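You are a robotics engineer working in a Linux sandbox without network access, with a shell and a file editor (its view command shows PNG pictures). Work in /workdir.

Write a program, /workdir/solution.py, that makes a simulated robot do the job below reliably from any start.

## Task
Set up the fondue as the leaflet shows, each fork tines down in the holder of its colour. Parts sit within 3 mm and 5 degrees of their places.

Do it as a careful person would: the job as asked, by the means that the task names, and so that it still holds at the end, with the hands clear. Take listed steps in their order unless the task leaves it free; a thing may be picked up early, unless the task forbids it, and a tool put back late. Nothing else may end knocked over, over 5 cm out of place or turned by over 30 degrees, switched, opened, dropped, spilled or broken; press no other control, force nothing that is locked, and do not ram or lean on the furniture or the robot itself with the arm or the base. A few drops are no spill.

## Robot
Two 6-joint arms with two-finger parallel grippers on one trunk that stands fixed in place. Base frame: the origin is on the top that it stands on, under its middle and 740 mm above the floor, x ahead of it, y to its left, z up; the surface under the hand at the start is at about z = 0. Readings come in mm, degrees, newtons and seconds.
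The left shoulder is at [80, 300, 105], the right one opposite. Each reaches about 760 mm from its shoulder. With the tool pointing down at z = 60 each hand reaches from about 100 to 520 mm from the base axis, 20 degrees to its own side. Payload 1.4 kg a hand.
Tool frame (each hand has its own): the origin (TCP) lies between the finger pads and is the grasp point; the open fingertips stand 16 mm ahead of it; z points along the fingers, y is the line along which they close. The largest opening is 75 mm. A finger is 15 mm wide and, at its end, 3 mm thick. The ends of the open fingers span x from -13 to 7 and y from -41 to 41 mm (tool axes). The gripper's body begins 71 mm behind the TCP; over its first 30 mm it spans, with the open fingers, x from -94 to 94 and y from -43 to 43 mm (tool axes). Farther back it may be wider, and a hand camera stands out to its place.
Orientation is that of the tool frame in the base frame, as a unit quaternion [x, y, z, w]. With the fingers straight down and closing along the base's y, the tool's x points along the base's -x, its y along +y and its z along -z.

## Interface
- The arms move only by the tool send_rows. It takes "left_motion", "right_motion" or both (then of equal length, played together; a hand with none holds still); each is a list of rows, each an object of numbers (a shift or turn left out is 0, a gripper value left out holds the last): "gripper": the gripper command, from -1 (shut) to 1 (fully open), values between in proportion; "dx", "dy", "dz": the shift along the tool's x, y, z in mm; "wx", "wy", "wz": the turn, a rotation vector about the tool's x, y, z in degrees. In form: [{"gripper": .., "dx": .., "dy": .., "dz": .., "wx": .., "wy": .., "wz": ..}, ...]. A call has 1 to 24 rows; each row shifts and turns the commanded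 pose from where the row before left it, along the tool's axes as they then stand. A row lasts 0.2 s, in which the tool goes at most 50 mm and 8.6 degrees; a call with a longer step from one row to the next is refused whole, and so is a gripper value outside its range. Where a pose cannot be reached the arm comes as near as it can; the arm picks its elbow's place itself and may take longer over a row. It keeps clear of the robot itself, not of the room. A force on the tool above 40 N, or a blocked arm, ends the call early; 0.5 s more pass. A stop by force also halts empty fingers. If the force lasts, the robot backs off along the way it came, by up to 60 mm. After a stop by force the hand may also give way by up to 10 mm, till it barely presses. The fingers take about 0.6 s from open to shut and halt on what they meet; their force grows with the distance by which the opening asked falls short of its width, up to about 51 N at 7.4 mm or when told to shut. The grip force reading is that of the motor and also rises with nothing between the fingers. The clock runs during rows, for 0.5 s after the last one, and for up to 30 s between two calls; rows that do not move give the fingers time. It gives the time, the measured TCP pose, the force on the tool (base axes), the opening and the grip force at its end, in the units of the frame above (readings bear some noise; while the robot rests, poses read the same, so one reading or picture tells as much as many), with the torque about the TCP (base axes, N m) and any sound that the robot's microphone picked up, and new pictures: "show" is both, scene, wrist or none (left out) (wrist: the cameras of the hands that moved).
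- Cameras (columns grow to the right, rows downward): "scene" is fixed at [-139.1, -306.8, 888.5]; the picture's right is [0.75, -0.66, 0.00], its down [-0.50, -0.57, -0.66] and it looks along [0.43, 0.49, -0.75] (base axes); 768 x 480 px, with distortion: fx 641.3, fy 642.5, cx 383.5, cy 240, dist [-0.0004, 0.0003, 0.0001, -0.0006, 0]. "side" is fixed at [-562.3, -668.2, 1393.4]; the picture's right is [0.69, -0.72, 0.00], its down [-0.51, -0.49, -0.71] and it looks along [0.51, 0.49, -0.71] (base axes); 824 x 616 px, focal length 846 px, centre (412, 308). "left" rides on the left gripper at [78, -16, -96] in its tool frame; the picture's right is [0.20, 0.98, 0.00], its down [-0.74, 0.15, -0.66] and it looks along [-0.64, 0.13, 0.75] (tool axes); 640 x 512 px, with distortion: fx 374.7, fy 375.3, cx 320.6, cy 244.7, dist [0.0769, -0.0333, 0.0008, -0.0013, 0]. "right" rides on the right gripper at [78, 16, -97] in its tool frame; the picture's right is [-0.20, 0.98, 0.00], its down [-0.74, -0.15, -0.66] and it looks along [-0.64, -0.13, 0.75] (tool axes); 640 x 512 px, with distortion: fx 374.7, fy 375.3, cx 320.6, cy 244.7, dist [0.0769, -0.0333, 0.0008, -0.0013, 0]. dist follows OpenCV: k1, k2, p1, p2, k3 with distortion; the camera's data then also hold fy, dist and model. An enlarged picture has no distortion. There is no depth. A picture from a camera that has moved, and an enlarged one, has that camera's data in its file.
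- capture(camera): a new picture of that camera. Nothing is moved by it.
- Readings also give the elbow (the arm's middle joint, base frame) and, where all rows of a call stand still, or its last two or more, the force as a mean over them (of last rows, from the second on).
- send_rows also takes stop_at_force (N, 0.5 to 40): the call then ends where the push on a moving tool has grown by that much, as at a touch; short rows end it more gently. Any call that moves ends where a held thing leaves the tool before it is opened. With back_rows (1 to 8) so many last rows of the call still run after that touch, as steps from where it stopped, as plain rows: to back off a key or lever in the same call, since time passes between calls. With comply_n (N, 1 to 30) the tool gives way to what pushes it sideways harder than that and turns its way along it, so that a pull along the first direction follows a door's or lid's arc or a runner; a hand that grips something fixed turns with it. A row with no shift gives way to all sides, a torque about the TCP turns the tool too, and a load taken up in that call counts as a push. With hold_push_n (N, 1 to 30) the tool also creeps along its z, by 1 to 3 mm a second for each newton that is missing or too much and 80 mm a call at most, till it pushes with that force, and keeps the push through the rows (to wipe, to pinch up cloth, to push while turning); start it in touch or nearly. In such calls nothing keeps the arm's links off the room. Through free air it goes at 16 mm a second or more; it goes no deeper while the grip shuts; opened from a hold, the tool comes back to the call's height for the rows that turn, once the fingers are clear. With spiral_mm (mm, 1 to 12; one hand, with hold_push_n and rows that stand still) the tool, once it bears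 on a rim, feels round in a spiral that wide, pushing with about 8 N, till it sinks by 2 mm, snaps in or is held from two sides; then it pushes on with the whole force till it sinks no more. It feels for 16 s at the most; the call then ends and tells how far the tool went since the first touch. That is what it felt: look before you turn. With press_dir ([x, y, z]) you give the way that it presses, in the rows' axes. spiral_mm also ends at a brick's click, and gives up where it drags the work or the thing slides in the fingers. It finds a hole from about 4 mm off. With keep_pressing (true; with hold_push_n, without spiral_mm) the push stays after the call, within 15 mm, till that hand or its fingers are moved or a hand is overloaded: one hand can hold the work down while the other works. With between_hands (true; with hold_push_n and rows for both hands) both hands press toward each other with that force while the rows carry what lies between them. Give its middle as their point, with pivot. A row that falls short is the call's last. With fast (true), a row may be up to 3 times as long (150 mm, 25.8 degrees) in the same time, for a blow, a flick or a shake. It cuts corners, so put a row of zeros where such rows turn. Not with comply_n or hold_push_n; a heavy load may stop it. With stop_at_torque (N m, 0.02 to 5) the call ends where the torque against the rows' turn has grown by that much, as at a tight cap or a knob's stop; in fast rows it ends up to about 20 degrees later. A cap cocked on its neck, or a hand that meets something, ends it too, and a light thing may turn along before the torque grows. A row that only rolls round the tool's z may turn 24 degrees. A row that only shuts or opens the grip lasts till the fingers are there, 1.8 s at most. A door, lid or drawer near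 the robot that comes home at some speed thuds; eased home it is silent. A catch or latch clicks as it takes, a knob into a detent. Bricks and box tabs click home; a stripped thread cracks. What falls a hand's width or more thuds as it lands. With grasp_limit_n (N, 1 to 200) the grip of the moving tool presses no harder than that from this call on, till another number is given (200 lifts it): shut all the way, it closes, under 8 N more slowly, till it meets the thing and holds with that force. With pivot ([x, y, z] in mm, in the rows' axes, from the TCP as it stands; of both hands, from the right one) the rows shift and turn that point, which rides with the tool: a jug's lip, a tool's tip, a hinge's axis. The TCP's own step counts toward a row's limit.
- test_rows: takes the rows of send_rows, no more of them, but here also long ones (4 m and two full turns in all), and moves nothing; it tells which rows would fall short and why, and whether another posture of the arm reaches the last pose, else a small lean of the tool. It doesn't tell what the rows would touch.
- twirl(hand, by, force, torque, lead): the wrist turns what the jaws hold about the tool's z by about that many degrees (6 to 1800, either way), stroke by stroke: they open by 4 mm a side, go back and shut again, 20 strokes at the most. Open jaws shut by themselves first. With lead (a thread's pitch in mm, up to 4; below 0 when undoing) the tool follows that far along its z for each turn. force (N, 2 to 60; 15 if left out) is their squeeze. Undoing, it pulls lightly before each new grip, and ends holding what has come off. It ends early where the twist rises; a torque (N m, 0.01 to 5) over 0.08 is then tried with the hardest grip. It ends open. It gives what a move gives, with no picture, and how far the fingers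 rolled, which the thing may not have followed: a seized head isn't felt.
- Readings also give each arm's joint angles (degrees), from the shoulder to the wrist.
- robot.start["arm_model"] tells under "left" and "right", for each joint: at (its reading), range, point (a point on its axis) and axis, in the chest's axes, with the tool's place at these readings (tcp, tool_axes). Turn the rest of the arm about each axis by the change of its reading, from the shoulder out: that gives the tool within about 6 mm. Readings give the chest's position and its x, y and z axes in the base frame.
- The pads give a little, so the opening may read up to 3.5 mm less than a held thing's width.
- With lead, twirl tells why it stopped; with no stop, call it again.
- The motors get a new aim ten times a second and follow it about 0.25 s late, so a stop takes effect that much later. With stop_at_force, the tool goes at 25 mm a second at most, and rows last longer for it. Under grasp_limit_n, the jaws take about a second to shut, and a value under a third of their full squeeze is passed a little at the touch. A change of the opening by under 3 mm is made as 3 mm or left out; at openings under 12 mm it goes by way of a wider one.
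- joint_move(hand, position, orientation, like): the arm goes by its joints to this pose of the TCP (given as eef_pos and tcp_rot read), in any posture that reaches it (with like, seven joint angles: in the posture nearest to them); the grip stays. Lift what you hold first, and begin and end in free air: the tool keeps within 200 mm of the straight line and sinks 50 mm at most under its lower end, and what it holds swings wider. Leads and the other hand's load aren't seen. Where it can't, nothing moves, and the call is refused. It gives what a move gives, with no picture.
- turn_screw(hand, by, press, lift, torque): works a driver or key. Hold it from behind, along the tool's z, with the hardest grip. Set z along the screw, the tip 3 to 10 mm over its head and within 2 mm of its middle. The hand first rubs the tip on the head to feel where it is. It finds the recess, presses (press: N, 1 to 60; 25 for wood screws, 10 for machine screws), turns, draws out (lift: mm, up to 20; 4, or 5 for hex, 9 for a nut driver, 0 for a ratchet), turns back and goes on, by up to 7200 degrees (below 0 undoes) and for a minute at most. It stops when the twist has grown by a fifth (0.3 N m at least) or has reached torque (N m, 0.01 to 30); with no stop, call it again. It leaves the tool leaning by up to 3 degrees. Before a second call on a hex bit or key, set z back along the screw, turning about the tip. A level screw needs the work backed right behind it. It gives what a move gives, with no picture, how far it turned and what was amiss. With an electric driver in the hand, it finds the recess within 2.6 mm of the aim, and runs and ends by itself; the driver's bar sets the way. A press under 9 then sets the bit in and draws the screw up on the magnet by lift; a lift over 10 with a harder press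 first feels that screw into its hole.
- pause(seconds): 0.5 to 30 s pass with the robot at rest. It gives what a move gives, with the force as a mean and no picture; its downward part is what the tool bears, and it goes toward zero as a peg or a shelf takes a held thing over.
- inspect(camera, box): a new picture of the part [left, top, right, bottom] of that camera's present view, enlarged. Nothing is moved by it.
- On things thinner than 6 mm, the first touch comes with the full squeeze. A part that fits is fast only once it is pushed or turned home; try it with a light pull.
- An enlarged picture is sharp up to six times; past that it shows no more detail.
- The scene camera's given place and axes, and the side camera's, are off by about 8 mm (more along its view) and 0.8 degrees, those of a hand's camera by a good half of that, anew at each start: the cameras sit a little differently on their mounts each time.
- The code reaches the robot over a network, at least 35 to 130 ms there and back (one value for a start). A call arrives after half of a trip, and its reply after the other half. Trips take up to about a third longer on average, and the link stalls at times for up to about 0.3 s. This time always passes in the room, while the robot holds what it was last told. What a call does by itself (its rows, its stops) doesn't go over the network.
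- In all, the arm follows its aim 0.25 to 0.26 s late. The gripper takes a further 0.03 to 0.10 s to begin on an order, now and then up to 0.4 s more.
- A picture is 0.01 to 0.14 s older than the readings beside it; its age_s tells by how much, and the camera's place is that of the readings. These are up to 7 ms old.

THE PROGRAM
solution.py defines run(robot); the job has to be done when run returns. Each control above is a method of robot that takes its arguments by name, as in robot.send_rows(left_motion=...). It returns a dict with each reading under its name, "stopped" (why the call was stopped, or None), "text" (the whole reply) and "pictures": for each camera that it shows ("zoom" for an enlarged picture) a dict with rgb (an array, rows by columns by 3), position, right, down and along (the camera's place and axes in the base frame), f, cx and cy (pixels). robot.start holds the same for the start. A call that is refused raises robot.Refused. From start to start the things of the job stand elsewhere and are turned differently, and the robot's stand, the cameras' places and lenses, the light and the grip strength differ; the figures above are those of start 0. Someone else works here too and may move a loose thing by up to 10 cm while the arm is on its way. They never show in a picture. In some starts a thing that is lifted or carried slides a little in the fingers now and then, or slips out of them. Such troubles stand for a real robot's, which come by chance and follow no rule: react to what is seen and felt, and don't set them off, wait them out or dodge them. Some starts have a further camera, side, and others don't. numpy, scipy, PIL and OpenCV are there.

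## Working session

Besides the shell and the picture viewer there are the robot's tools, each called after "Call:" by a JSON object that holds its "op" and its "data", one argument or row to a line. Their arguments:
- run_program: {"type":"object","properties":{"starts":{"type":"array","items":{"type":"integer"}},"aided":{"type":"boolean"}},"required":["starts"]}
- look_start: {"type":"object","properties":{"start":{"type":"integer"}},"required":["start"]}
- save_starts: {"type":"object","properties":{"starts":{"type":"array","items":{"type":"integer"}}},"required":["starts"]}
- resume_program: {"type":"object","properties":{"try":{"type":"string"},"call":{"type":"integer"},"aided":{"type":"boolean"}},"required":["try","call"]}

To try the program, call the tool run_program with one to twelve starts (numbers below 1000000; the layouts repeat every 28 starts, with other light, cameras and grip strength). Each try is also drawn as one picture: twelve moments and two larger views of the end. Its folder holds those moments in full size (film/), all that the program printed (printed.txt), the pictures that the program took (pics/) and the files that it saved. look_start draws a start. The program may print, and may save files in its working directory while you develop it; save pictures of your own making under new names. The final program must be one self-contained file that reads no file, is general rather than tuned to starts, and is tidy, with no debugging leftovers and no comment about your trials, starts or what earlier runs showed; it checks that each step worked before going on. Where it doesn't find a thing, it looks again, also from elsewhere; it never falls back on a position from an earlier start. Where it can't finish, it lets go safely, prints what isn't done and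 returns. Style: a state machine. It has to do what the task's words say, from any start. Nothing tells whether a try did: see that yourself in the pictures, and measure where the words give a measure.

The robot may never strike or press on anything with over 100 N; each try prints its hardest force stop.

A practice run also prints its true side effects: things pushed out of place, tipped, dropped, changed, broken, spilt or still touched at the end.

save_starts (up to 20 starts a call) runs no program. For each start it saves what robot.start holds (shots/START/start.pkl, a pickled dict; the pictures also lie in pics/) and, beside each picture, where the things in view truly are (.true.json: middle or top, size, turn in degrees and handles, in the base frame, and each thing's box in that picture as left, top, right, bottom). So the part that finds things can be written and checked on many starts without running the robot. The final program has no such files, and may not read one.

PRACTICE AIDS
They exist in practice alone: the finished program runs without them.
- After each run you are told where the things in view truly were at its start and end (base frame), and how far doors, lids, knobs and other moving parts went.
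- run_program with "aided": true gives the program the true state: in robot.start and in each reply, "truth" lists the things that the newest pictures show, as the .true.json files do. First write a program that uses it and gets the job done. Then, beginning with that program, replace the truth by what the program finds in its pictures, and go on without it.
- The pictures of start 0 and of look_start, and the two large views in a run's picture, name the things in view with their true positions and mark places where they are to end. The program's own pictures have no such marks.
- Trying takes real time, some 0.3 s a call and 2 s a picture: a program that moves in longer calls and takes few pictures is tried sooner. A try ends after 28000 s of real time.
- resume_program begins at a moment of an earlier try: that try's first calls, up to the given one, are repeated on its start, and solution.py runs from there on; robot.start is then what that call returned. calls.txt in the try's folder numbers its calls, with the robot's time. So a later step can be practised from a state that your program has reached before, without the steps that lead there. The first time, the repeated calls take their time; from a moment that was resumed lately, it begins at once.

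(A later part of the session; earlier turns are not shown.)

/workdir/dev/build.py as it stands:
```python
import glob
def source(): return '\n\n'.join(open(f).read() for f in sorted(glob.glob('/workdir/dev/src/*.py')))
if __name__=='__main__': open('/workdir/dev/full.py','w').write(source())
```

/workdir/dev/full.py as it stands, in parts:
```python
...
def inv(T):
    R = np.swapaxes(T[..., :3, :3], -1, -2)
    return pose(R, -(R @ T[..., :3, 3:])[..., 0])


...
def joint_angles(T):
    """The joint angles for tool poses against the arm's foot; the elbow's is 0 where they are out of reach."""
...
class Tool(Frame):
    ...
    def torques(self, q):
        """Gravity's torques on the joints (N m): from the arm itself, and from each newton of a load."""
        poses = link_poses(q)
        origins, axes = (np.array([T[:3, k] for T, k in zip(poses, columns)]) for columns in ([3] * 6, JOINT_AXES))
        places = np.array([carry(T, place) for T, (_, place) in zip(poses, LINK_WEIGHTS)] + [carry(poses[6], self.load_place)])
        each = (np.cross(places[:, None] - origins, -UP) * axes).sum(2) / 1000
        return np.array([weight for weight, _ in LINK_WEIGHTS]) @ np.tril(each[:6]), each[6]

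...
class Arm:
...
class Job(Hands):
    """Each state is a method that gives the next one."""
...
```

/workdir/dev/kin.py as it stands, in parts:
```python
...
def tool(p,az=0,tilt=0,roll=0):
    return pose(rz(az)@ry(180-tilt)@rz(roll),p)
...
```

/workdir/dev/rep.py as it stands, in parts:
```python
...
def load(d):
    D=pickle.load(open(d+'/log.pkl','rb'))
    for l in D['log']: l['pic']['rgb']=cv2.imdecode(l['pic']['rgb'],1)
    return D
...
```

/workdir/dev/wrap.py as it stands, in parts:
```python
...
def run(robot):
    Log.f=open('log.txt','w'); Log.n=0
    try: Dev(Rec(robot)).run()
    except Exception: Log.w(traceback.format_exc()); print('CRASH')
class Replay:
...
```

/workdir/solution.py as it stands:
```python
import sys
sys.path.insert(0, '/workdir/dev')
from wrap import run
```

```bash
cd /workdir/runs/009_start0; ls -l --time-style=full-iso full_used.py log.txt film.png ov/0019.jpg ov/0264.jpg | cut -c24-; du -sh *; df -h /workdir | tail -1; tail -n +151 log.txt | cut -c1-170
```

```text
t 1417466 1970-01-01 00:00:00.000000000 +0000 film.png
t   82473 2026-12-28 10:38:26.177440244 +0000 full_used.py
t   26486 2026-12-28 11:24:18.902099660 +0000 log.txt
t   42402 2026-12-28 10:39:19.782220874 +0000 ov/0019.jpg
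t   41034 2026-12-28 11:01:03.444348559 +0000 ov/0264.jpg
16K	calls.txt
3.0M	film
1.4M	film.png
84K	full_used.py
28K	log.txt
5.9M	ov
51M	pics
4.0K	printed.txt
55M	rec.pkl
4.0K	solution.py
/dev/vda        252G  2.4G   79G   3% /
 301   418   look r gap 74.8 splas 372/0.90 [ 0.4  0.5 -0.7 -0.1  0.1  0.6]
 301   418 PICK splash guard
 302   423  grasp left splash guard top tilt 40 at [ 336.1 -171.7   33.8] q [-59.4  38.6  80.8  20.6   0.6  -0.6]
 306   432   look l gap 74.6 splas 438/0.91 [-0.2 -0.8  1.3 -0.3  0.2 -4.2]
 310   436    settle l 4 err [ 1.4  0.3 10.5 -0.3 -0.7  0.4] trim [ 7.  -6.1  7.  -2.5 -2.5  0. ] F [ 5.5 -8.2  0.1]
 311   437   look l gap 74.6 splas 462/0.89 [-0.8 -2.1  1.4 -0.2 -0.1  3.4]
 315   440    settle l 4 err [-0.8  1.7  5.1  0.5  0.2  0.1] trim [ 6.4 -0.2  7.  -1.7 -2.1  1.2] F [ 0.6 -0.6 -0.3]
 316   441   look l gap 74.6 splas 467/0.88 [ 0.2 -0.4 -0.5  0.1  0.   4.9]
 320   444    settle l 4 err [ 0.4  1.   1.8  0.4  0.4 -0.2] trim [ 5.3  1.7  7.  -0.7 -1.8  0.9] F [-3.1  3.2  0.2]
 321   446  grasped True gap 64.7
 323   449   look l gap 64.7 splas 416/0.91 [ 1.7 -4.  -0.8  0.4 -0.3  2.6]
 323   449 PLACE splash guard
 323   449  put left splash guard at [433.3 227.3 126.6] q [-11.6  -5.1 109.5  35.6  -1.6  -3. ]
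 326   461   look l gap 64.7 !slate 16/1.00; splas 418/0.84 [ 0.1 -0.1 -0.1 -0.   0.   0.5]
 330   465    settle l 4 err [-1.1  0.7 -1.2 -0.1 -0.6  0.3] trim [ 1.1  0.7  4.6 -2.3 -2.5 -0.2] F [-5.2 -0.1 -4.8]
 331   466   look l gap 64.7 slate 32/0.94; splas 418/0.89 [-0.   0.  -0.   0.   0.   0.6]
 334   468    settle l 3 err [ 0.1  0.4  0.3 -0.  -0.7  0.1] trim [ 0.7  0.8  5.7 -2.4 -2.5 -0.3] F [ 1.6 -1.9 -1.7]
 335   469   look l gap 64.7 slate 44/0.86; splas 420/0.90 [-0.  -0.  -0.  -0.   0.   0.5]
 338   472    settle l 3 err [ 0.3  1.1 -0.7  0.2 -0.9  0.2] trim [ 1.3  1.   3.5 -2.  -2.5 -0.3] F [1.1 1.1 0.6]
 341   474    settle l 3 err [-1.1  0.7 -0.9  0.1 -0.1  0. ] trim [-1.3  2.2  2.4 -2.  -2.5 -0.3] F [ 5.2 -0.9  2.5]
 342   475   look l gap 64.7 slate 55/0.91; splas 420/0.90 [-0.   0.  -0.   0.   0.1  0.3]
 342   475  release: off goal [ 1.7 -0.3  2.6 -0.1  0.   0.7]
 345   480   look l gap 74.8 splas 371/0.89 [ 0.3  0.7 -2.8  0.   0.1  0.5]
 345   480  SITS splash guard True [  2.1   0.3   0.1  -0.3  -0.2 166.2]
 345   480 PICK lid
 345   480  grasp left lid top tilt 40 at [289.4 -10.5  30.4] q [-45.4  11.9 119.5  18.7  28.7  38.7]
 348   486   look l gap 43.7 lid 180/0.89 [ 0.5 -0.8 -0.1 -0.1 -0.1 -1.1]
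 352   490    settle l 4 err [ 0.5  0.6  1.3 -0.4 -0.5 -0. ] trim [ 5.7 -5.3  7.  -2.5 -2.5 -0.2] F [ 4.9 -3.5  0.9]
 353   491   look l gap 43.7 lid 199/0.83 [-0.2 -0.6  0.  -0.1 -0.   0.3]
 357   495    settle l 4 err [ 0.3 -0.2  1.7 -0.  -0.2  0.3] trim [ 7.  -5.3  7.  -2.5 -2.5  0.5] F [-0.8 -0.8 -1.4]
 358   496   look l gap 43.7 lid 206/0.81 [ 0.3 -0.2 -0.  -0.1 -0.  -0.7]
 362   499    settle l 4 err [ 1.2  0.3  0.3  0.1 -0.2  0. ] trim [ 7.  -5.1  6.  -2.2 -2.5  0.5] F [0.2 1.  1.6]
 363   501  grasped True gap 20.6
 365   504   look l gap 20.6 lid 177/0.89 [-0.2 -1.5 -0.2  0.1  0.1  0.1]
 365   504 PLACE lid
 365   504  put left lid at [435.  227.4 145.4] q [-12.2  -3.4 104.2  39.8  -3.6  -5. ]
 368   512   look l gap 20.6 !slate 12/0.92; lid 176/0.81 [-0.2 -0.   0.  -0.2  0.  -0. ]
 372   516    settle l 4 err [ 0.3 -0.3  1.  -0.7 -1.3  0. ] trim [ 1.8  0.2  6.9 -2.5 -2.5  0.5] F [ 2.4 -0.2 -0.2]
 373   517   look l gap 20.6 !slate 12/1.00; lid 178/0.79 [-0.  -0.   0.  -0.   0.1  0.2]
 376   520    settle l 3 err [-0.1 -0.1 -0.2 -0.5 -1.2 -0.3] trim [ 1.1 -0.2  6.  -2.5 -2.5  0.1] F [ 4.5 -0.3  0.8]
 378   521    settle l 2 err [ 0.5 -0.2 -0.1  0.1 -0.7 -0.2] trim [ 1.2  0.9  5.3 -2.5 -2.5  0.2] F [ 5.2 -1.8  2.3]
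 379   522   look l gap 20.6 !slate 18/0.89; lid 177/0.82 [-0.2  0.   0.   0.1  0.1 -0.4]
 379   522  release: off goal [-0.6  0.1  1.3 -0.   0.8 -0.2]
 382   527   look l gap 33.6 lid 135/0.87 [ 1.  -0.3 -2.1 -0.1 -0.8 -0. ]
 382   527  SITS lid True [  0.4  -0.1  -0.5  -0.4  -0.2 179.8]
 382   527 PICK blue fork
 383   530  grasp right blue fork offer tilt 29 at [448.8 -42.4  30.1] q [ 31.8  30.2  90.8  36.3 -17.9 -56.6]
 386   537   look r gap 27.9 slate 177/0.83; !pot 31/0.52; blue  105/0.87 [ 0.5 -0.3 -0.4 -0.2  0.  -0.2]
 390   541    settle r 4 err [ 0.  -0.3  0.9  0.1 -0.2 -0.1] trim [ 5.1 -0.5 -0.4  0.2 -0.7  0.1] F [1.8 2.9 1.6]
 391   542   look r gap 27.9 slate 141/0.85; blue  109/0.87 [ 0.1 -0.4 -0.   0.  -0.  -0.1]
 392   544    settle r 1 err [ 0.4 -0.2 -0.6  0.1 -0.1 -0.2] trim [ 5.1 -0.5 -0.4  0.2 -0.7  0.1] F [ 0.1 -0.2  2.6]
 393   545   look r gap 27.9 slate 133/0.86; blue  112/0.85 [-0.  -0.5 -0.2  0.   0.   0. ]
 397   548    settle r 4 err [-0.2  0.7  1.5  0.   0.  -0. ] trim [ 4.4  0.2  1.1  0.2 -0.6 -0. ] F [-1.9 -1.7 -0.3]
 398   550  grasped True gap 9.9
 400   552   look r gap 9.9 slate 132/0.87; blue  51/0.78 [ 1.4 -1.5 -1.9 -1.  -0.  -0.8]
 400   552 PLACE blue fork
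 400   552  put right blue fork at [365.8 128.6  14.8] q [ 74.2  49.7  61.5  61.3  58.5 -99.6]
 403   563   look r gap 9.9 slate 123/0.93; blue  48/0.77 [ 0.8 -0.4 -1.2 -0.2 -0.1  0. ]
 407   575   look l gap 9.2 slate 250/0.92; blue  55/0.89 [-3.1 -0.5 -0.9 -0.2  1.6  0. ]
 411   579    settle r 4 err [-1.4 -0.3 -1.  -0.3 -0.1  0.1] trim [ 2.5 -0.   2.7  0.5 -0.6 -0. ] F [-0.1  9.   1.7]
 412   580   look r gap 9.9 slate 124/0.89; blue  47/0.85 [ 1.2 -0.2 -0.1 -0.1 -0.4  0.1]
 413   581   look l gap 9.2 slate 248/0.91; blue  50/0.88 [-2.  -0.2 -0.4 -0.1  0.9 -0. ]
 417   585    settle r 4 err [ 0.8 -1.7  0.2 -0.3 -0.  -0.2] trim [ 3.9 -1.2  6.8  0.7 -1.2 -0.2] F [-0.3  1.  -3.1]
 418   586   look r gap 9.9 slate 137/0.92; blue  46/0.78 [ 1.1 -0.2 -0.  -0.1 -0.4  0.1]
 419   587   look l gap 9.2 slate 249/0.92; blue  51/0.88 [-1.5 -0.   0.  -0.   0.6 -0.1]
 423   590    settle r 4 err [-0.9 -0.7 -1.  -0.2  0.2 -0.1] trim [ 4.2 -1.3  4.7  0.1 -1.2 -0.2] F [-0.9 -5.5 -2.4]
 424   592   look r gap 9.9 slate 129/0.91; blue  44/0.89 [-1.9 -0.2 -0.6 -0.1  1.   0.1]
 425   593   look l gap 9.2 slate 249/0.92; blue  51/0.88 [ 1.4  0.1  0.8  0.1 -0.8 -0.2]
 429   596    settle r 4 err [-0.7 -1.1 -1.2 -0.4  0.2 -0.1] trim [ 2.5 -1.   2.9 -0.3 -1.  -0.2] F [0.6 0.1 0. ]
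 430   597   look r gap 9.9 slate 131/0.92; blue  46/0.85 [-1.5 -0.2 -0.6 -0.1  0.8  0.1]
 431   598   look l gap 9.2 slate 249/0.91; blue  52/0.88 [ 1.7  0.1  0.6  0.1 -0.9 -0.1]
 435   602    settle r 4 err [ 0.7  1.8 -0.2  0.6  0.1 -0.1] trim [ 4.  -0.2  0.6  0.2 -0.6 -0.4] F [0.8 0.6 2. ]
 436   603   look r gap 9.9 slate 125/0.92; blue  44/0.84 [-1.3 -0.2 -0.6 -0.1  0.7  0.1]
 437   604   look l gap 9.2 slate 249/0.92; blue  51/0.88 [ 1.1  0.1  0.7  0.1 -0.6 -0.1]
 440   607    settle r 3 err [-1.1  0.7  0.5  0.4  0.5  0.1] trim [ 2.8 -0.2 -0.3  0.7  0.2 -0.2] F [-0.4  6.7  2.4]
 443   611    settle r 3 err [ 0.9 -0.6  0.3 -0.2 -0.3  0. ] trim [ 0.4  1.4 -6.9  0.6  2.   0.2] F [ 1.3 -9.7 -1.1]
 446   615    settle r 3 err [ 3.4 -0.3  7.2 -0.  -1.5 -0.2] trim [ 4.6  1.3  2.4  0.5 -0.3 -0.1] F [-1.   5.4  1.6]
 449   618    settle r 3 err [-0.3  0.7  0.7  0.6 -0.5 -0.2] trim [ 3.9  2.   1.2  0.9 -1.2 -0.4] F [ -2.8 -11.5  -0.1]
 450   619   look r gap 9.9 slate 217/0.89; !pot 78/0.51; blue  48/0.83 [-1.   0.1  0.3  0.   0.5  0.2]
 451   620   look l gap 9.2 slate 249/0.92; blue  35/0.86 [ 2.1  0.   0.2  0.  -0.9 -0. ]
 451   620  release: off goal [ 1.7 -0.6  1.  -0.7 -0.1  0.2]
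 454   625   look r gap 23.9 slate 250/0.82; blue  76/0.91 [ 0.3  0.  -1.5 -1.9 -3.4  0. ]
 454   625  SITS blue fork True [  2.   -0.5  -0.5  -5.8   2.7 165.1]
 454   625 PICK yellow fork
 456   634  grasp right yellow fork offer tilt 27 at [379.3 -42.8  29.7] q [ 35.   24.2  98.3  41.2 -21.7 -50.7]
 460   647   look r gap 27.9 slate 122/0.83; !flame 32/0.44; yello 102/0.79 [-0.3 -0.1  0.1 -0.   0.1 -0. ]
 464   651    settle r 4 err [-1.3  0.8  0.9  0.  -0.2  0.1] trim [ 3.3 -0.5  0.6  0.1 -0.4 -0.5] F [3.  1.9 0.8]
 465   652   look r gap 27.9 slate 96/0.77; !flame 32/0.53; yello 110/0.81 [-0.2 -0.2 -0.1 -0.   0.  -0. ]
 468   655    settle r 3 err [ 0.1  0.4  0.4  0.1 -0.1  0.2] trim [ 3.7  1.9 -0.1  0.2 -0.5 -0.3] F [-4.8 -3.3  0.3]
 469   656   look r gap 27.9 slate 99/0.80; yello 111/0.84 [-0.7  0.  -0.2 -0.1  0.1  0. ]
 473   659    settle r 4 err [-0.3 -0.5  0.8  0.   0.1  0.1] trim [ 2.3  0.8 -0.1  0.2 -0.3  0.1] F [-2.4 -1.9  0.1]
 474   661  grasped True gap 9.9
 476   664   look r gap 9.9 slate 69/0.97; yello 57/0.88 [ 2.2 -2.1 -3.3 -1.9  0.  -0.9]
 476   664 PLACE yellow fork
 476   664  put right yellow fork at [403.6 125.   15.1] q [ 32.6  50.8  59.6  56.1 -57.2 105.2]
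 480   678   look r gap 9.9 slate 106/0.90; !pot 69/0.45; yello 53/0.74 [ 0.1  0.7 -2.2 -0.5 -0.7  0.4]
 482   682   look l gap 9.2 slate 275/0.85; yello 64/0.97 [ 1.9 -2.7  0.8 -0.5 -0.4 -0.2]
 486   686    settle r 4 err [-0.2 -0.1 -0.8  0.1  0.1  0.1] trim [ 3.8 -0.1  0.   0.4  0.1 -0.3] F [-8.5 -3.3 -0.6]
 487   687   look r gap 9.9 slate 118/0.85; !pot 74/0.45; yello 51/0.75 [ 0.5  0.2 -1.3 -0.2 -0.5  0.6]
 488   688   look l gap 9.2 slate 274/0.82; yello 64/0.94 [ 0.5 -1.   1.   0.1  0.1 -0.4]
 492   692    settle r 4 err [-2.4 -1.3 -3.3 -0.3  0.5  0.2] trim [0.6 0.1 4.1 0.8 0.2 0.1] F [-6.6 -1.8 -2.5]
 493   693   look r gap 9.9 slate 116/0.87; !pot 72/0.43; yello 49/0.73 [ 0.4 -0.  -1.2 -0.3 -0.4  0.4]
 494   694   look l gap 9.2 slate 270/0.83; yello 64/0.94 [ 0.  -0.4  1.2  0.3  0.2 -0.3]
 498   698    settle r 4 err [ 0.  -1.4 -2.7 -0.3  0.3 -0.1] trim [ 1.6 -1.4  1.1  0.6  0.1  0.3] F [-5.3 -1.3  0.7]
 499   699   look r gap 9.9 slate 117/0.86; !pot 74/0.41; yello 47/0.74 [ 0.3  0.3 -1.2 -0.2 -0.3  0.2]
 500   700   look l gap 9.2 slate 268/0.83; yello 64/0.94 [ 0.2 -0.8  1.5  0.2  0.2 -0.3]
 504   703    settle r 4 err [-0.4  0.5  0.7 -0.1  0.  -0.2] trim [ 0.8  0.2  2.1  0.4  0.3 -0.1] F [-6.4 -2.5 -2.5]
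 505   704   look r gap 9.9 slate 121/0.86; !pot 75/0.47; yello 51/0.73 [ 0.4 -0.1 -1.2 -0.4 -0.4  0.3]
 506   706   look l gap 9.2 slate 267/0.82; !burne 23/0.61; yello 64/0.92 [-0.5  0.1  2.1  0.4  0.4 -0.3]
 509   708    settle r 3 err [ 0.3 -1.2 -1.4 -0.3 -0.1  0.1] trim [ 2.1 -0.6  2.9  0.2 -0.3 -0.1] F [-1.5 -0.8 -2.9]
 512   712    settle r 3 err [-0.  -0.2 -1.8 -0.  -0.1  0.1] trim [ 3.3 -1.2  0.3  0.1 -0.9  0. ] F [-5.1 -1.4 -2.1]
 515   715    settle r 3 err [ 0.   0.5 -0.1  0.  -0.   0. ] trim [ 3.6 -0.4 -2.   0.2 -0.9  0. ] F [1.2 0.9 2.6]
 517   718    settle r 2 err [-0.3  0.5  0.1 -0.   0.1  0. ] trim [ 3.7  0.1 -3.2  0.2 -0.9  0. ] F [-0.8 -1.2  2.1]
 518   719   look r gap 9.9 slate 221/0.85; !pot 66/0.50; yello 50/0.76 [ 0.7 -1.3 -1.4 -0.7 -0.5  0.3]
 519   720   look l gap 9.2 slate 263/0.83; yello 49/0.82 [-0.2  0.2  0.   0.3  0.2 -0.1]
 519   720  release: off goal [ 1.1 -1.2 -0.7 -0.3 -0.3  0.1]
 522   725   look r gap 23.9 slate 325/0.83; !pot 49/0.47; yello 82/0.84 [-0.6  0.7 -2.1 -0.4 -0.1  0. ]
 522   725  SITS yellow fork True [  0.5  -0.6  -2.7  -0.3  -0.6 -59.9]
 522   725 PICK green fork
 523   728  grasp right green fork offer tilt 29 at [485.8 -41.8  29. ] q [ 29.3  37.3  79.3  41.2 -19.2 -59.1]
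 527   739   look r gap 27.9 slate 188/0.90; !stand 22/0.36; green 106/0.84 [ 0.2 -0.1 -0.  -0.1 -0.  -0.1]
 530   742    settle r 3 err [-0.2 -1.  -0.6 -0.1 -0.   0. ] trim [ 5.1  0.1  0.1 -0.1 -0.8  0.2] F [-8.8 -3.2 -1.1]
 531   743   look r gap 27.9 slate 165/0.93; green 109/0.87 [ 0.   0.   0.1 -0.1 -0.  -0. ]
 535   747    settle r 4 err [-0.7  0.2  1.5  0.2  0.2  0. ] trim [ 4.3  0.1  3.1  0.2 -0.7  0.1] F [ 8.1  4.4 -0.4]
 536   748   look r gap 27.9 slate 140/0.96; !stand 20/0.40; green 112/0.91 [-0.2  0.1 -0.1 -0.1 -0.  -0.1]
 540   752    settle r 4 err [-0.1  1.1  0.8  0.2  0.1 -0. ] trim [ 5.1  1.6  3.5  0.7 -0.6 -0.1] F [4.1 3.4 1.4]
 541   753  grasped True gap 9.9
 543   756   look r gap 9.9 slate 198/0.83; !flame 31/0.45; !yello 31/0.58; green 46/0.80 [ 3.1  1.8 -2.  -1.  -0.1 -0.5]
 543   756 HAND_OVER green fork
 543   756 SETBACK hand_over Setback the hands can't meet with the green fork
 543   756 RECOVER green fork
 545   759 HAND_OVER green fork
 545   759 SETBACK hand_over Setback the hands can't meet with the green fork
 545   759 RECOVER green fork
 547   762 HAND_OVER green fork
 547   762 SETBACK hand_over Setback the hands can't meet with the green fork
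 547   762 RECOVER green fork
 549   764 HAND_OVER green fork
 549   764 SETBACK hand_over Setback the hands can't meet with the green fork
 549   764 RECOVER green fork
 551   767 HAND_OVER green fork
 551   767 SETBACK hand_over Setback the hands can't meet with the green fork
 551   767 RECOVER green fork
 553   770 HAND_OVER green fork
 553   770 SETBACK hand_over Setback the hands can't meet with the green fork
 553   770 RECOVER green fork
 555   773 HAND_OVER green fork
 555   773 SETBACK hand_over Setback the hands can't meet with the green fork
 555   773 RECOVER green fork
 557   775 HAND_OVER green fork
 557   775 SETBACK hand_over Setback the hands can't meet with the green fork
 557   775 GIVE_UP green fork
 557   775  put right green fork at [211.  275.8   1.8] q [75.7 33.4 88.  29.8  0.   0.3]
 561   789   look r gap 9.9 slate 131/0.76; !pot 23/0.57; green 49/0.71 [ 0.  -0.6 -0.9 -0.5  0.3 -0. ]
 565   793    settle r 4 err [ 0.4 -0.3  0.2  0.  -0.1 -0.1] trim [ 5.4  1.3  0.1  0.5 -0.5 -0.7] F [-0.3 -2.6  0.8]
 566   794   look r gap 9.9 slate 122/0.81; green 49/0.88 [ 0.1  0.1  0.  -0.   0.   0. ]
 569   797    settle r 3 err [-0.8  0.2  0.8  0.1 -0.1 -0. ] trim [ 3.9  2.3 -0.2  0.6 -0.7 -0.8] F [-1.9 -6.6 -0.2]
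 570   798   look r gap 9.9 slate 122/0.80; green 47/0.87 [ 0.1  0.4  0.3  0.2 -0.1  0.1]
 570   798  release: off goal [ 1.2  0.3  0.7  0.1  0.  -0. ]
```

```bash
cd /workdir/runs; ls -l --time-style=full-iso 008_*/log.pkl 008_*/solution.py 007_*/log.pkl | cut -c30-; cd 009_start0; python - <<'EOF'
import os,glob,re
T={}
for l in open('calls.txt'):
    a=l.split(); T[int(a[0])]=float(a[1])
fs=sorted(glob.glob('ov/*.jpg')); p=None
out=[]
for f in fs:
    n=int(f[3:7]); t=os.path.getmtime(f)
    if p: out.append('%d:%dc/%.0fs/%.0fr'%(n,n-p[0],T[n]-T[p[0]],t-p[1]))
    p=(n,t)
print(' '.join(out))
EOF
```

```text
6454 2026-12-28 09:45:15.726366561 +0000 007_start0/log.pkl
6454 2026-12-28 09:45:23.834366197 +0000 007_start2/log.pkl
6454 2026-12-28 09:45:26.034366098 +0000 007_start8/log.pkl
9758 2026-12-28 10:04:42.846314147 +0000 008_start1/log.pkl
  65 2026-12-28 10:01:19.601185367 +0000 008_start1/solution.py
7771 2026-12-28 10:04:22.862315045 +0000 008_start10/log.pkl
  65 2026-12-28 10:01:20.270309899 +0000 008_start10/solution.py
8424 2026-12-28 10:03:32.490317307 +0000 008_start14/log.pkl
  65 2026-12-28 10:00:54.071231190 +0000 008_start14/solution.py
0317 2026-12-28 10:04:03.058315934 +0000 008_start16/log.pkl
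  65 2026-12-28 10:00:53.066973611 +0000 008_start16/solution.py
1721 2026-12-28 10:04:42.778314150 +0000 008_start20/log.pkl
  65 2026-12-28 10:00:54.281845275 +0000 008_start20/solution.py
5009 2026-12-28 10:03:45.854316707 +0000 008_start3/log.pkl
  65 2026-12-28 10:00:53.551606853 +0000 008_start3/solution.py
2657 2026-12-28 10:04:47.418313942 +0000 008_start5/log.pkl
  65 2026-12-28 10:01:19.301996398 +0000 008_start5/solution.py
8229 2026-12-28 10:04:53.238313680 +0000 008_start7/log.pkl
  65 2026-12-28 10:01:18.818050059 +0000 008_start7/solution.py
22:3c/14s/30r 26:4c/14s/25r 31:5c/17s/33r 35:4c/13s/27r 38:3c/8s/16r 41:3c/3s/7r 44:3c/4s/9r 51:7c/8s/23r 53:2c/5s/27r 58:5c/5s/21r 63:5c/4s/19r 68:5c/4s/21r 75:7c/6s/36r 78:3c/5s/15r 81:3c/6s/15r 86:5c/5s/15r 90:4c/4s/13r 97:7c/8s/35r 99:2c/5s/32r 104:5c/5s/26r 109:5c/4s/21r 115:6c/6s/33r 118:3c/4s/17r 121:3c/5s/17r 125:4c/4s/13r 129:4c/4s/14r 136:7c/8s/33r 138:2c/6s/27r 143:5c/5s/23r 150:7c/7s/37r 153:3c/5s/18r 157:4c/11s/33r 162:5c/5s/16r 167:5c/5s/15r 174:7c/8s/34r 178:4c/16s/81r 183:5c/6s/29r 188:5c/4s/19r 193:5c/4s/15r 198:5c/4s/18r 203:5c/4s/19r 207:4c/4s/14r 210:3c/5s/20r 214:4c/12s/33r 219:5c/5s/16r 223:4c/4s/15r 230:7c/8s/36r 232:2c/7s/24r 237:5c/5s/27r 242:5c/4s/26r 247:5c/4s/25r 252:5c/4s/27r 257:5c/4s/25r 264:7c/6s/40r 267:3c/5s/17r 271:4c/10s/23r 276:5c/5s/12r 280:4c/4s/10r 287:7c/8s/24r 289:2c/5s/22r 294:5c/5s/21r 298:4c/4s/14r 301:3c/4s/12r 306:5c/14s/34r 311:5c/5s/15r 316:5c/4s/12r 323:7c/8s/36r 326:3c/12s/55r 331:5c/5s/19r 335:4c/4s/16r 342:7c/6s/33r 345:3c/4s/14r 348:3c/6s/15r 353:5c/5s/12r 358:5c/5s/10r 365:7c/8s/24r 368:3c/9s/30r 373:5c/5s/20r 379:6c/5s/28r 382:3c/5s/15r 386:4c/10s/25r 391:5c/5s/13r 393:2c/2s/7r 400:7c/8s/25r 403:3c/10s/30r 407:4c/12s/38r 412:5c/5s/16r 413:1c/1s/6r 418:5c/4s/17r 419:1c/1s/5r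 424:5c/4s/16r 425:1c/1s/5r 430:5c/4s/17r 431:1c/1s/5r 436:5c/4s/14r 437:1c/1s/5r 450:13c/15s/95r 451:1c/1s/7r 454:3c/5s/17r 460:6c/22s/51r 465:5c/5s/9r 469:4c/4s/8r 476:7c/8s/19r 480:4c/15s/50r 482:2c/4s/12r 487:5c/5s/19r 488:1c/1s/6r 493:5c/4s/17r 494:1c/1s/6r 499:5c/4s/15r 500:1c/1s/6r 505:5c/4s/13r 506:1c/1s/5r 518:12c/13s/55r 519:1c/1s/7r 522:3c/5s/12r 527:5c/14s/25r 531:4c/4s/8r 536:5c/5s/11r 543:7c/8s/20r 561:18c/33s/93r 566:5c/5s/13r 570:4c/4s/10r
```

```bash
cd /workdir/dev
cat > s1.py <<'EOF'
"""servo error data: commanded - read joint angles at the end of each call"""
from wrap import *
import glob
def collect(d):
    import types
    M2=types.ModuleType('old'); exec(compile(open(d+'/full_used.py').read(),'old','exec'),M2.__dict__)
    R=Replay(d); rows=[]
    send=R.send_rows
    J=M2.Job(R)
    _play=M2.Arm.play
    def play(s,commands,gap=None,**o):
        prev=getattr(s,'prevq',None); r=_play(s,commands,gap,**o)
        qc=joint_angles(inv(s.drawn_foot)@s.command); own,load=s.tool.torques(s.tool.read)
        rows.append(dict(n=R.n,arm=s.name,qc=qc,q=s.tool.read.copy(),own=own,load=load,held=s.held.name if s.held else '',w=s.held.weight if s.held else 0,rows=len(commands),F=r[s.name+'_force'],Tq=r[s.name+'_torque'],gap=s.gap))
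        return r
    M2.Arm.play=play
    try: J.run()
    except R.End: pass
    return rows
if __name__=='__main__':
    rows=collect(sys.argv[1]); pickle.dump(rows,open('s1.pkl','wb')); print(len(rows))
EOF
time python s1.py ../runs/009_start0 | uniq; python - <<'EOF'
import pickle,numpy as np
np.set_printoptions(precision=2,suppress=True,linewidth=200)
R=pickle.load(open('/workdir/dev/s1.pkl','rb'))
for r in R[35:80]+R[228:250]+R[300:322]: print(r['n'],r['arm'][0],r['rows'],r['held'][:3],'q',r['q'],'e',r['q']-r['qc'],'own',r['own'][1:5])
EOF
```

```text
Setback in hand_over: the hands can't meet with the green fork
Not done: green fork, white fork
554
41 l 2  q [ -0.85 -16.59 134.74  49.11 -12.79 -31.99] e [ 0.02  0.18 -0.02  0.22  0.39 -0.12] own [3.26 5.8  0.38 0.14]
42 l 5  q [ -1.14 -14.55 138.97  43.32 -13.49 -33.47] e [ 0.07  0.04 -0.13  0.6   0.44  0.79] own [3.39 5.62 0.37 0.15]
43 l 1  q [ -1.48 -14.5  139.07  42.94 -13.62 -34.28] e [ 0.25  0.05 -0.07  0.45  0.5   0.58] own [3.4  5.63 0.37 0.15]
44 l 2  q [ -1.46 -14.51 139.09  42.9  -13.52 -34.39] e [ 0.27  0.05 -0.05  0.41  0.61  0.47] own [3.4  5.63 0.37 0.15]
45 l 1  q [ -1.99 -14.05 139.2   42.7  -14.29 -36.59] e [-0.01 -0.06 -0.16  0.57  0.55  0.74] own [3.44 5.6  0.36 0.16]
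46 l 1  q [ -1.88 -13.8  139.26  42.44 -14.41 -36.84] e [ 0.    0.21 -0.22  0.43  0.64  0.59] own [3.47 5.59 0.36 0.16]
47 l 1  q [ -1.85 -14.17 139.62  42.23 -14.86 -36.89] e [-0.21  0.04  0.08  0.15  0.26  0.53] own [3.42 5.59 0.37 0.17]
48 l 1  q [ -1.7  -14.16 139.53  42.33 -14.87 -37.21] e [-0.13  0.03  0.13  0.07  0.12  0.23] own [3.42 5.6  0.37 0.17]
49 l 4  q [ -1.58 -14.12 139.51  42.3  -14.87 -37.24] e [-0.01  0.06  0.1   0.04  0.12  0.21] own [3.43 5.6  0.37 0.17]
50 l 7 bur q [ -1.04 -16.62 132.7   51.14 -14.8  -37.02] e [ 0.28  0.33  0.13 -0.67  0.32  0.53] own [3.29 5.83 0.38 0.17]
51 l 2 bur q [ -1.1  -16.63 132.71  51.32 -14.88 -37.09] e [ 0.22  0.31  0.14 -0.5   0.24  0.46] own [3.28 5.83 0.38 0.17]
52 l 16 bur q [-10.64  14.99 100.79  47.65  -4.45  -5.36] e [ 0.04 -0.25  0.4   0.52 -0.72 -0.87] own [8.26 5.96 0.5  0.05]
53 l 2 bur q [-10.7   15.2  100.64  47.59  -4.45  -5.3 ] e [-0.03 -0.04  0.24  0.46 -0.72 -0.81] own [8.29 5.96 0.5  0.05]
54 l 4 bur q [-10.73  16.55 103.18  43.66  -4.23  -5.36] e [ 0.03 -0.04 -0.1   0.71 -0.4  -0.37] own [8.42 5.88 0.5  0.05]
55 l 1 bur q [-10.73  16.65 103.28  43.33  -4.12  -5.26] e [ 0.1  -0.05 -0.    0.69 -0.49 -0.38] own [8.43 5.88 0.5  0.05]
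56 l 1 bur q [-10.81  16.65 103.19  43.28  -3.92  -5.25] e [ 0.07 -0.07 -0.02  0.77 -0.43 -0.48] own [8.44 5.89 0.51 0.05]
57 l 1 bur q [-10.7   16.72 103.15  43.23  -3.77  -5.15] e [ 0.16 -0.   -0.06  0.86 -0.34 -0.52] own [8.45 5.89 0.51 0.04]
58 l 2 bur q [-10.64  16.73 103.21  42.87  -3.51  -4.77] e [ 0.22  0.01 -0.    0.5  -0.08 -0.13] own [8.46 5.9  0.52 0.04]
59 l 1 bur q [-10.69  16.78 103.12  42.93  -3.64  -4.8 ] e [-0.   -0.03  0.14  0.46 -0.    0.24] own [8.46 5.9  0.52 0.04]
60 l 1 bur q [-10.66  16.67 103.26  42.79  -3.66  -4.88] e [ 0.04 -0.07  0.3   0.13  0.27  0.5 ] own [8.45 5.9  0.52 0.04]
61 l 1 bur q [-10.55  16.68 103.27  42.78  -3.7   -5.24] e [ 0.08 -0.06  0.39 -0.07  0.46  0.48] own [8.45 5.9  0.52 0.04]
62 l 1 bur q [-10.47  16.66 103.1   42.73  -3.72  -5.25] e [ 0.12 -0.06  0.31 -0.35  0.67  0.65] own [8.46 5.91 0.53 0.04]
63 l 2 bur q [-10.45  16.65 103.09  42.75  -3.72  -5.24] e [ 0.13 -0.07  0.3  -0.33  0.68  0.66] own [8.46 5.91 0.53 0.04]
64 l 1 bur q [-10.67  16.72 103.03  42.87  -4.56  -6.02] e [-0.13 -0.04  0.3  -0.54  0.18  0.36] own [8.47 5.91 0.52 0.05]
65 l 1 bur q [-10.86  16.67 102.93  43.25  -4.45  -6.12] e [ 0.01 -0.06  0.13 -0.45  0.16  0.25] own [8.45 5.9  0.52 0.05]
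66 l 1 bur q [-10.73  16.74 102.96  43.26  -4.4   -6.01] e [ 0.1  -0.02  0.07 -0.51  0.01  0.25] own [8.46 5.9  0.51 0.05]
67 l 1 bur q [-10.6   16.71 103.09  43.28  -4.36  -6.01] e [ 0.02 -0.06  0.16 -0.55 -0.13  0.13] own [8.45 5.89 0.51 0.05]
68 l 2 bur q [-10.61  16.69 103.11  43.27  -4.36  -6.02] e [ 0.01 -0.08  0.19 -0.56 -0.13  0.13] own [8.45 5.89 0.51 0.05]
69 l 2 bur q [-10.52  17.12 103.45  42.84  -4.32  -6.18] e [ 0.06 -0.03 -0.37  0.32  0.07  0.47] own [8.48 5.86 0.5  0.05]
70 l 1 bur q [-10.54  17.22 104.06  42.    -4.23  -6.2 ] e [ 0.09 -0.04  0.07  0.01  0.16  0.62] own [8.48 5.85 0.5  0.05]
71 l 1 bur q [-10.6   17.28 104.06  41.95  -4.25  -6.26] e [ 0.09 -0.    0.28 -0.14  0.19  0.68] own [8.49 5.85 0.5  0.05]
72 l 1 bur q [-10.7   17.27 104.09  41.93  -4.28  -6.36] e [ 0.11 -0.19  0.08  0.36  0.22  0.67] own [8.49 5.85 0.5  0.05]
73 l 1 bur q [-10.78  17.52 104.08  41.81  -4.29  -6.44] e [ 0.21 -0.06 -0.02  0.55  0.28  0.63] own [8.52 5.84 0.5  0.05]
74 l 1 bur q [-10.93  17.52 104.12  41.68  -4.44  -6.45] e [ 0.1  -0.03 -0.03  0.62  0.17  0.61] own [8.52 5.84 0.5  0.05]
75 l 2 bur q [-10.99  17.56 104.07  41.72  -4.59  -6.61] e [ 0.04  0.01 -0.09  0.65  0.02  0.46] own [8.52 5.84 0.5  0.05]
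76 l 4 bur q [-11.12  17.51 104.09  41.52  -4.55  -6.74] e [-0.09 -0.05 -0.06  0.45  0.06  0.33] own [8.52 5.85 0.51 0.05]
77 l 8  q [-11.15  15.62  96.7   49.86  -4.49  -6.85] e [ 0.06  0.14  0.44 -1.08  0.3   0.45] own [8.44 6.04 0.54 0.05]
78 l 2  q [-11.19  15.68  96.63  50.22  -4.54  -6.78] e [ 0.02  0.2   0.37 -0.71  0.25  0.52] own [8.43 6.03 0.53 0.05]
79 l 3  q [-11.12  15.7   96.56  50.27  -4.54  -6.82] e [ 0.09  0.22  0.3  -0.66  0.25  0.48] own [8.44 6.03 0.53 0.05]
80 l 10  q [ 30.43  -3.57 125.55  42.96  -6.26 -11.4 ] e [-0.27  0.19 -0.07  0.63  0.23  0.33] own [5.23 5.78 0.45 0.07]
81 l 2  q [ 30.49  -3.75 125.77  42.58  -6.19 -11.33] e [-0.2   0.01  0.15  0.24  0.31  0.41] own [5.21 5.79 0.46 0.07]
82 l 3  q [ 30.58  -2.58 128.57  38.48  -6.28 -11.37] e [-0.23 -0.22  0.07  0.43  0.29  0.39] own [5.28 5.68 0.47 0.07]
83 l 1  q [ 30.91  -2.19 128.48  38.29  -6.27 -11.52] e [-0.09 -0.07  0.08  0.49  0.48  0.39] own [5.32 5.66 0.46 0.07]
84 l 1  q [ 30.97  -2.05 128.42  38.2   -6.25 -11.47] e [0.01 0.1  0.09 0.49 0.65 0.59] own [5.34 5.66 0.46 0.07]
85 l 1  q [ 30.94  -2.05 128.31  37.97  -6.37 -11.87] e [0.06 0.22 0.01 0.28 0.69 0.32] own [5.36 5.68 0.47 0.07]
236 l 1 pot q [  1.96   0.35 107.58  38.32   9.49   4.  ] e [-0.32  0.41  0.45  3.17 -2.92  1.7 ] own [ 6.59  6.53  1.   -0.1 ]
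237 l 2 pot q [  1.93   0.37 107.66  38.1    9.55   3.82] e [-0.35  0.43  0.53  2.95 -2.86  1.52] own [ 6.59  6.54  1.   -0.1 ]
238 l 1 pot q [  1.76   0.29 107.82  38.01   9.6    3.75] e [-0.42  0.44  0.57  2.98 -2.89  1.51] own [ 6.58  6.54  1.   -0.1 ]
239 l 1 pot q [  1.67   0.31 107.81  37.99   9.66   3.65] e [-0.32  0.43  0.6   2.91 -2.98  1.22] own [ 6.58  6.54  1.   -0.1 ]
240 l 1 pot q [  1.75   0.33 107.81  37.94   9.68   3.6 ] e [-0.28  0.41  0.64  2.82 -3.11  0.99] own [ 6.59  6.54  1.01 -0.1 ]
241 l 1 pot q [  1.91   0.27 107.88  37.84   9.77   3.73] e [-0.26  0.31  0.76  2.66 -3.18  0.93] own [ 6.58  6.54  1.01 -0.1 ]
242 l 2 pot q [  1.88   0.37 107.74  37.99   9.9    3.79] e [-0.29  0.42  0.62  2.82 -3.05  0.99] own [ 6.59  6.54  1.   -0.1 ]
243 l 1 pot q [  1.88   0.37 107.74  37.99   9.9    3.79] e [-0.4   0.37  0.66  2.74 -3.23  0.83] own [ 6.59  6.54  1.   -0.1 ]
244 l 1 pot q [  1.93   0.29 107.82  37.88   9.78   3.74] e [-0.36  0.27  0.75  2.61 -3.42  0.69] own [ 6.58  6.54  1.01 -0.1 ]
245 l 1 pot q [  2.01   0.3  107.81  37.89   9.94   3.78] e [-0.33  0.28  0.77  2.61 -3.26  0.62] own [ 6.58  6.54  1.01 -0.1 ]
246 l 1 pot q [  1.9    0.32 107.79  37.89   9.91   3.8 ] e [-0.47  0.27  0.78  2.57 -3.48  0.49] own [ 6.59  6.54  1.01 -0.1 ]
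247 l 2 pot q [  1.9    0.32 107.79  37.89   9.91   3.8 ] e [-0.47  0.27  0.78  2.57 -3.48  0.49] own [ 6.59  6.54  1.01 -0.1 ]
248 l 1 pot q [  1.96   0.33 107.76  37.91  10.05   3.82] e [-0.36  0.26  0.78  2.55 -3.39  0.35] own [ 6.59  6.54  1.01 -0.1 ]
249 l 1 pot q [  2.07   0.35 107.72  37.94  10.08   3.8 ] e [-0.37  0.27  0.76  2.55 -3.45  0.25] own [ 6.59  6.54  1.01 -0.11]
250 l 1 pot q [  2.12   0.25 107.73  37.85  10.43   4.44] e [-0.39  0.15  0.79  2.43 -3.17  0.82] own [ 6.58  6.54  1.01 -0.11]
251 l 1 pot q [  2.2    0.28 107.69  37.87  10.55   4.36] e [-0.27  0.24  0.7   2.53 -2.88  0.96] own [ 6.59  6.54  1.01 -0.11]
252 l 2 pot q [  2.24   0.31 107.64  37.89  10.68   4.37] e [-0.23  0.27  0.65  2.55 -2.74  0.96] own [ 6.59  6.54  1.01 -0.11]
253 l 1 pot q [  2.22   0.33 107.6   37.91  10.67   4.35] e [-0.21  0.31  0.55  2.6  -2.57  1.2 ] own [ 6.59  6.54  1.01 -0.11]
254 l 1 pot q [  2.15   0.29 107.6   37.96  10.67   4.4 ] e [-0.22  0.31  0.5   2.71 -2.39  1.48] own [ 6.59  6.54  1.01 -0.11]
255 l 1 pot q [  2.17   0.29 107.62  37.94  10.68   4.42] e [-0.06  0.37  0.46  2.74 -2.18  1.72] own [ 6.59  6.54  1.01 -0.11]
256 l 1 pot q [  1.88   0.17 107.81  37.72  10.55   4.28] e [-0.31  0.29  0.6   2.6  -2.11  1.83] own [ 6.57  6.55  1.01 -0.11]
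257 l 2 pot q [  1.88   0.17 107.81  37.72  10.55   4.28] e [-0.31  0.29  0.6   2.6  -2.11  1.83] own [ 6.57  6.55  1.01 -0.11]
309 l 1  q [-58.15  39.23  77.24  27.24   1.23   2.67] e [-0.09  1.94 -1.48  3.72  0.82 -0.75] own [12.15  6.52  1.07 -0.01]
310 l 1  q [-58.47  38.84  78.41  25.73   1.21   2.81] e [ 0.04  1.84 -1.1   3.31  1.15 -0.58] own [12.11  6.53  1.09 -0.01]
311 l 2  q [-58.49  38.77  78.53  25.42   1.15   2.69] e [ 0.01  1.77 -0.98  3.    1.1  -0.7 ] own [12.1   6.53  1.1  -0.01]
312 l 2  q [-59.03  38.91  79.29  24.04  -0.49   1.15] e [ 0.03  1.39 -1.26  3.52  1.64  0.39] own [12.12  6.53  1.11  0.01]
313 l 1  q [-59.16  38.81  79.81  23.08  -1.26   0.38] e [-0.08  1.42 -1.07  2.64  1.37  0.16] own [12.11  6.53  1.13  0.01]
314 l 1  q [-58.96  38.72  80.15  22.54  -1.21   0.35] e [ 0.04  1.52 -0.88  1.84  1.54  0.22] own [12.1   6.53  1.13  0.01]
315 l 1  q [-58.8   38.7   79.99  22.95  -1.35   0.23] e [-0.13  1.66 -1.12  1.78  1.5   0.19] own [12.1   6.53  1.13  0.01]
316 l 2  q [-58.79  38.67  80.07  22.89  -1.38   0.14] e [-0.13  1.63 -1.04  1.71  1.46  0.09] own [12.09  6.53  1.13  0.01]
317 l 2  q [-59.15  38.74  79.82  23.44  -2.99  -2.66] e [ 0.07  1.43 -1.47  2.3   2.34  0.1 ] own [12.09  6.53  1.12  0.03]
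318 l 1  q [-59.68  38.58  80.26  22.8   -4.04  -2.86] e [ 0.05  1.26 -0.93  1.36  1.77 -0.1 ] own [12.08  6.53  1.13  0.04]
319 l 1  q [-59.77  38.55  80.28  22.93  -4.28  -2.87] e [-0.09  1.2  -0.69  0.98  1.43 -0.23] own [12.07  6.53  1.12  0.04]
320 l 1  q [-59.69  38.59  80.13  23.12  -4.18  -2.83] e [-0.1   1.17 -0.54  0.64  1.32 -0.32] own [12.08  6.53  1.12  0.04]
321 l 4  q [-59.61  38.59  79.89  23.4   -4.15  -2.83] e [-0.03  1.16 -0.79  0.92  1.35 -0.32] own [12.08  6.53  1.12  0.04]
322 l 7 spl q [-59.39  37.73  74.37  31.61  -4.08  -2.88] e [ 0.02  2.18 -1.1   2.27  1.45 -0.34] own [12.02  6.58  1.07  0.04]
323 l 2 spl q [-59.43  37.76  74.13  31.96  -4.14  -2.9 ] e [-0.01  2.22 -1.34  2.62  1.39 -0.36] own [12.03  6.58  1.07  0.04]
325 l 43 spl q [-12.1   -1.71  97.67  48.92  -5.8   -1.95] e [-1.18  3.01 -3.72  3.2  -2.04 -0.02] own [6.22 6.49 1.04 0.06]
326 l 2 spl q [-12.03  -1.64  97.7   48.93  -5.75  -1.91] e [-1.12  3.08 -3.69  3.21 -1.99  0.02] own [6.23 6.48 1.04 0.06]
327 l 4 spl q [-11.93  -2.47 102.79  45.61  -5.74  -1.64] e [-1.04  2.7  -3.13  3.97 -2.2  -0.15] own [6.13 6.52 1.01 0.06]
328 l 1 spl q [-11.62  -3.3  103.55  44.44  -5.07  -1.58] e [-1.27  3.09 -3.58  4.64 -2.63 -0.1 ] own [6.04 6.55 1.05 0.05]
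329 l 1 spl q [-11.15  -4.43 104.95  42.94  -3.77  -1.33] e [-1.18  2.72 -3.07  4.35 -2.27  0.17] own [5.9  6.59 1.08 0.04]
330 l 1 spl q [-10.85  -4.36 104.57  42.69  -3.24  -1.29] e [-1.1   2.69 -3.2   4.   -2.03  0.31] own [5.92 6.6  1.1  0.03]
331 l 2 spl q [-10.77  -4.31 104.45  42.74  -3.08  -1.27] e [-1.03  2.75 -3.32  4.05 -1.88  0.33] own [5.93 6.6  1.1  0.03]
real	0m50.481s
user	1m11.804s
sys	0m0.272s
```

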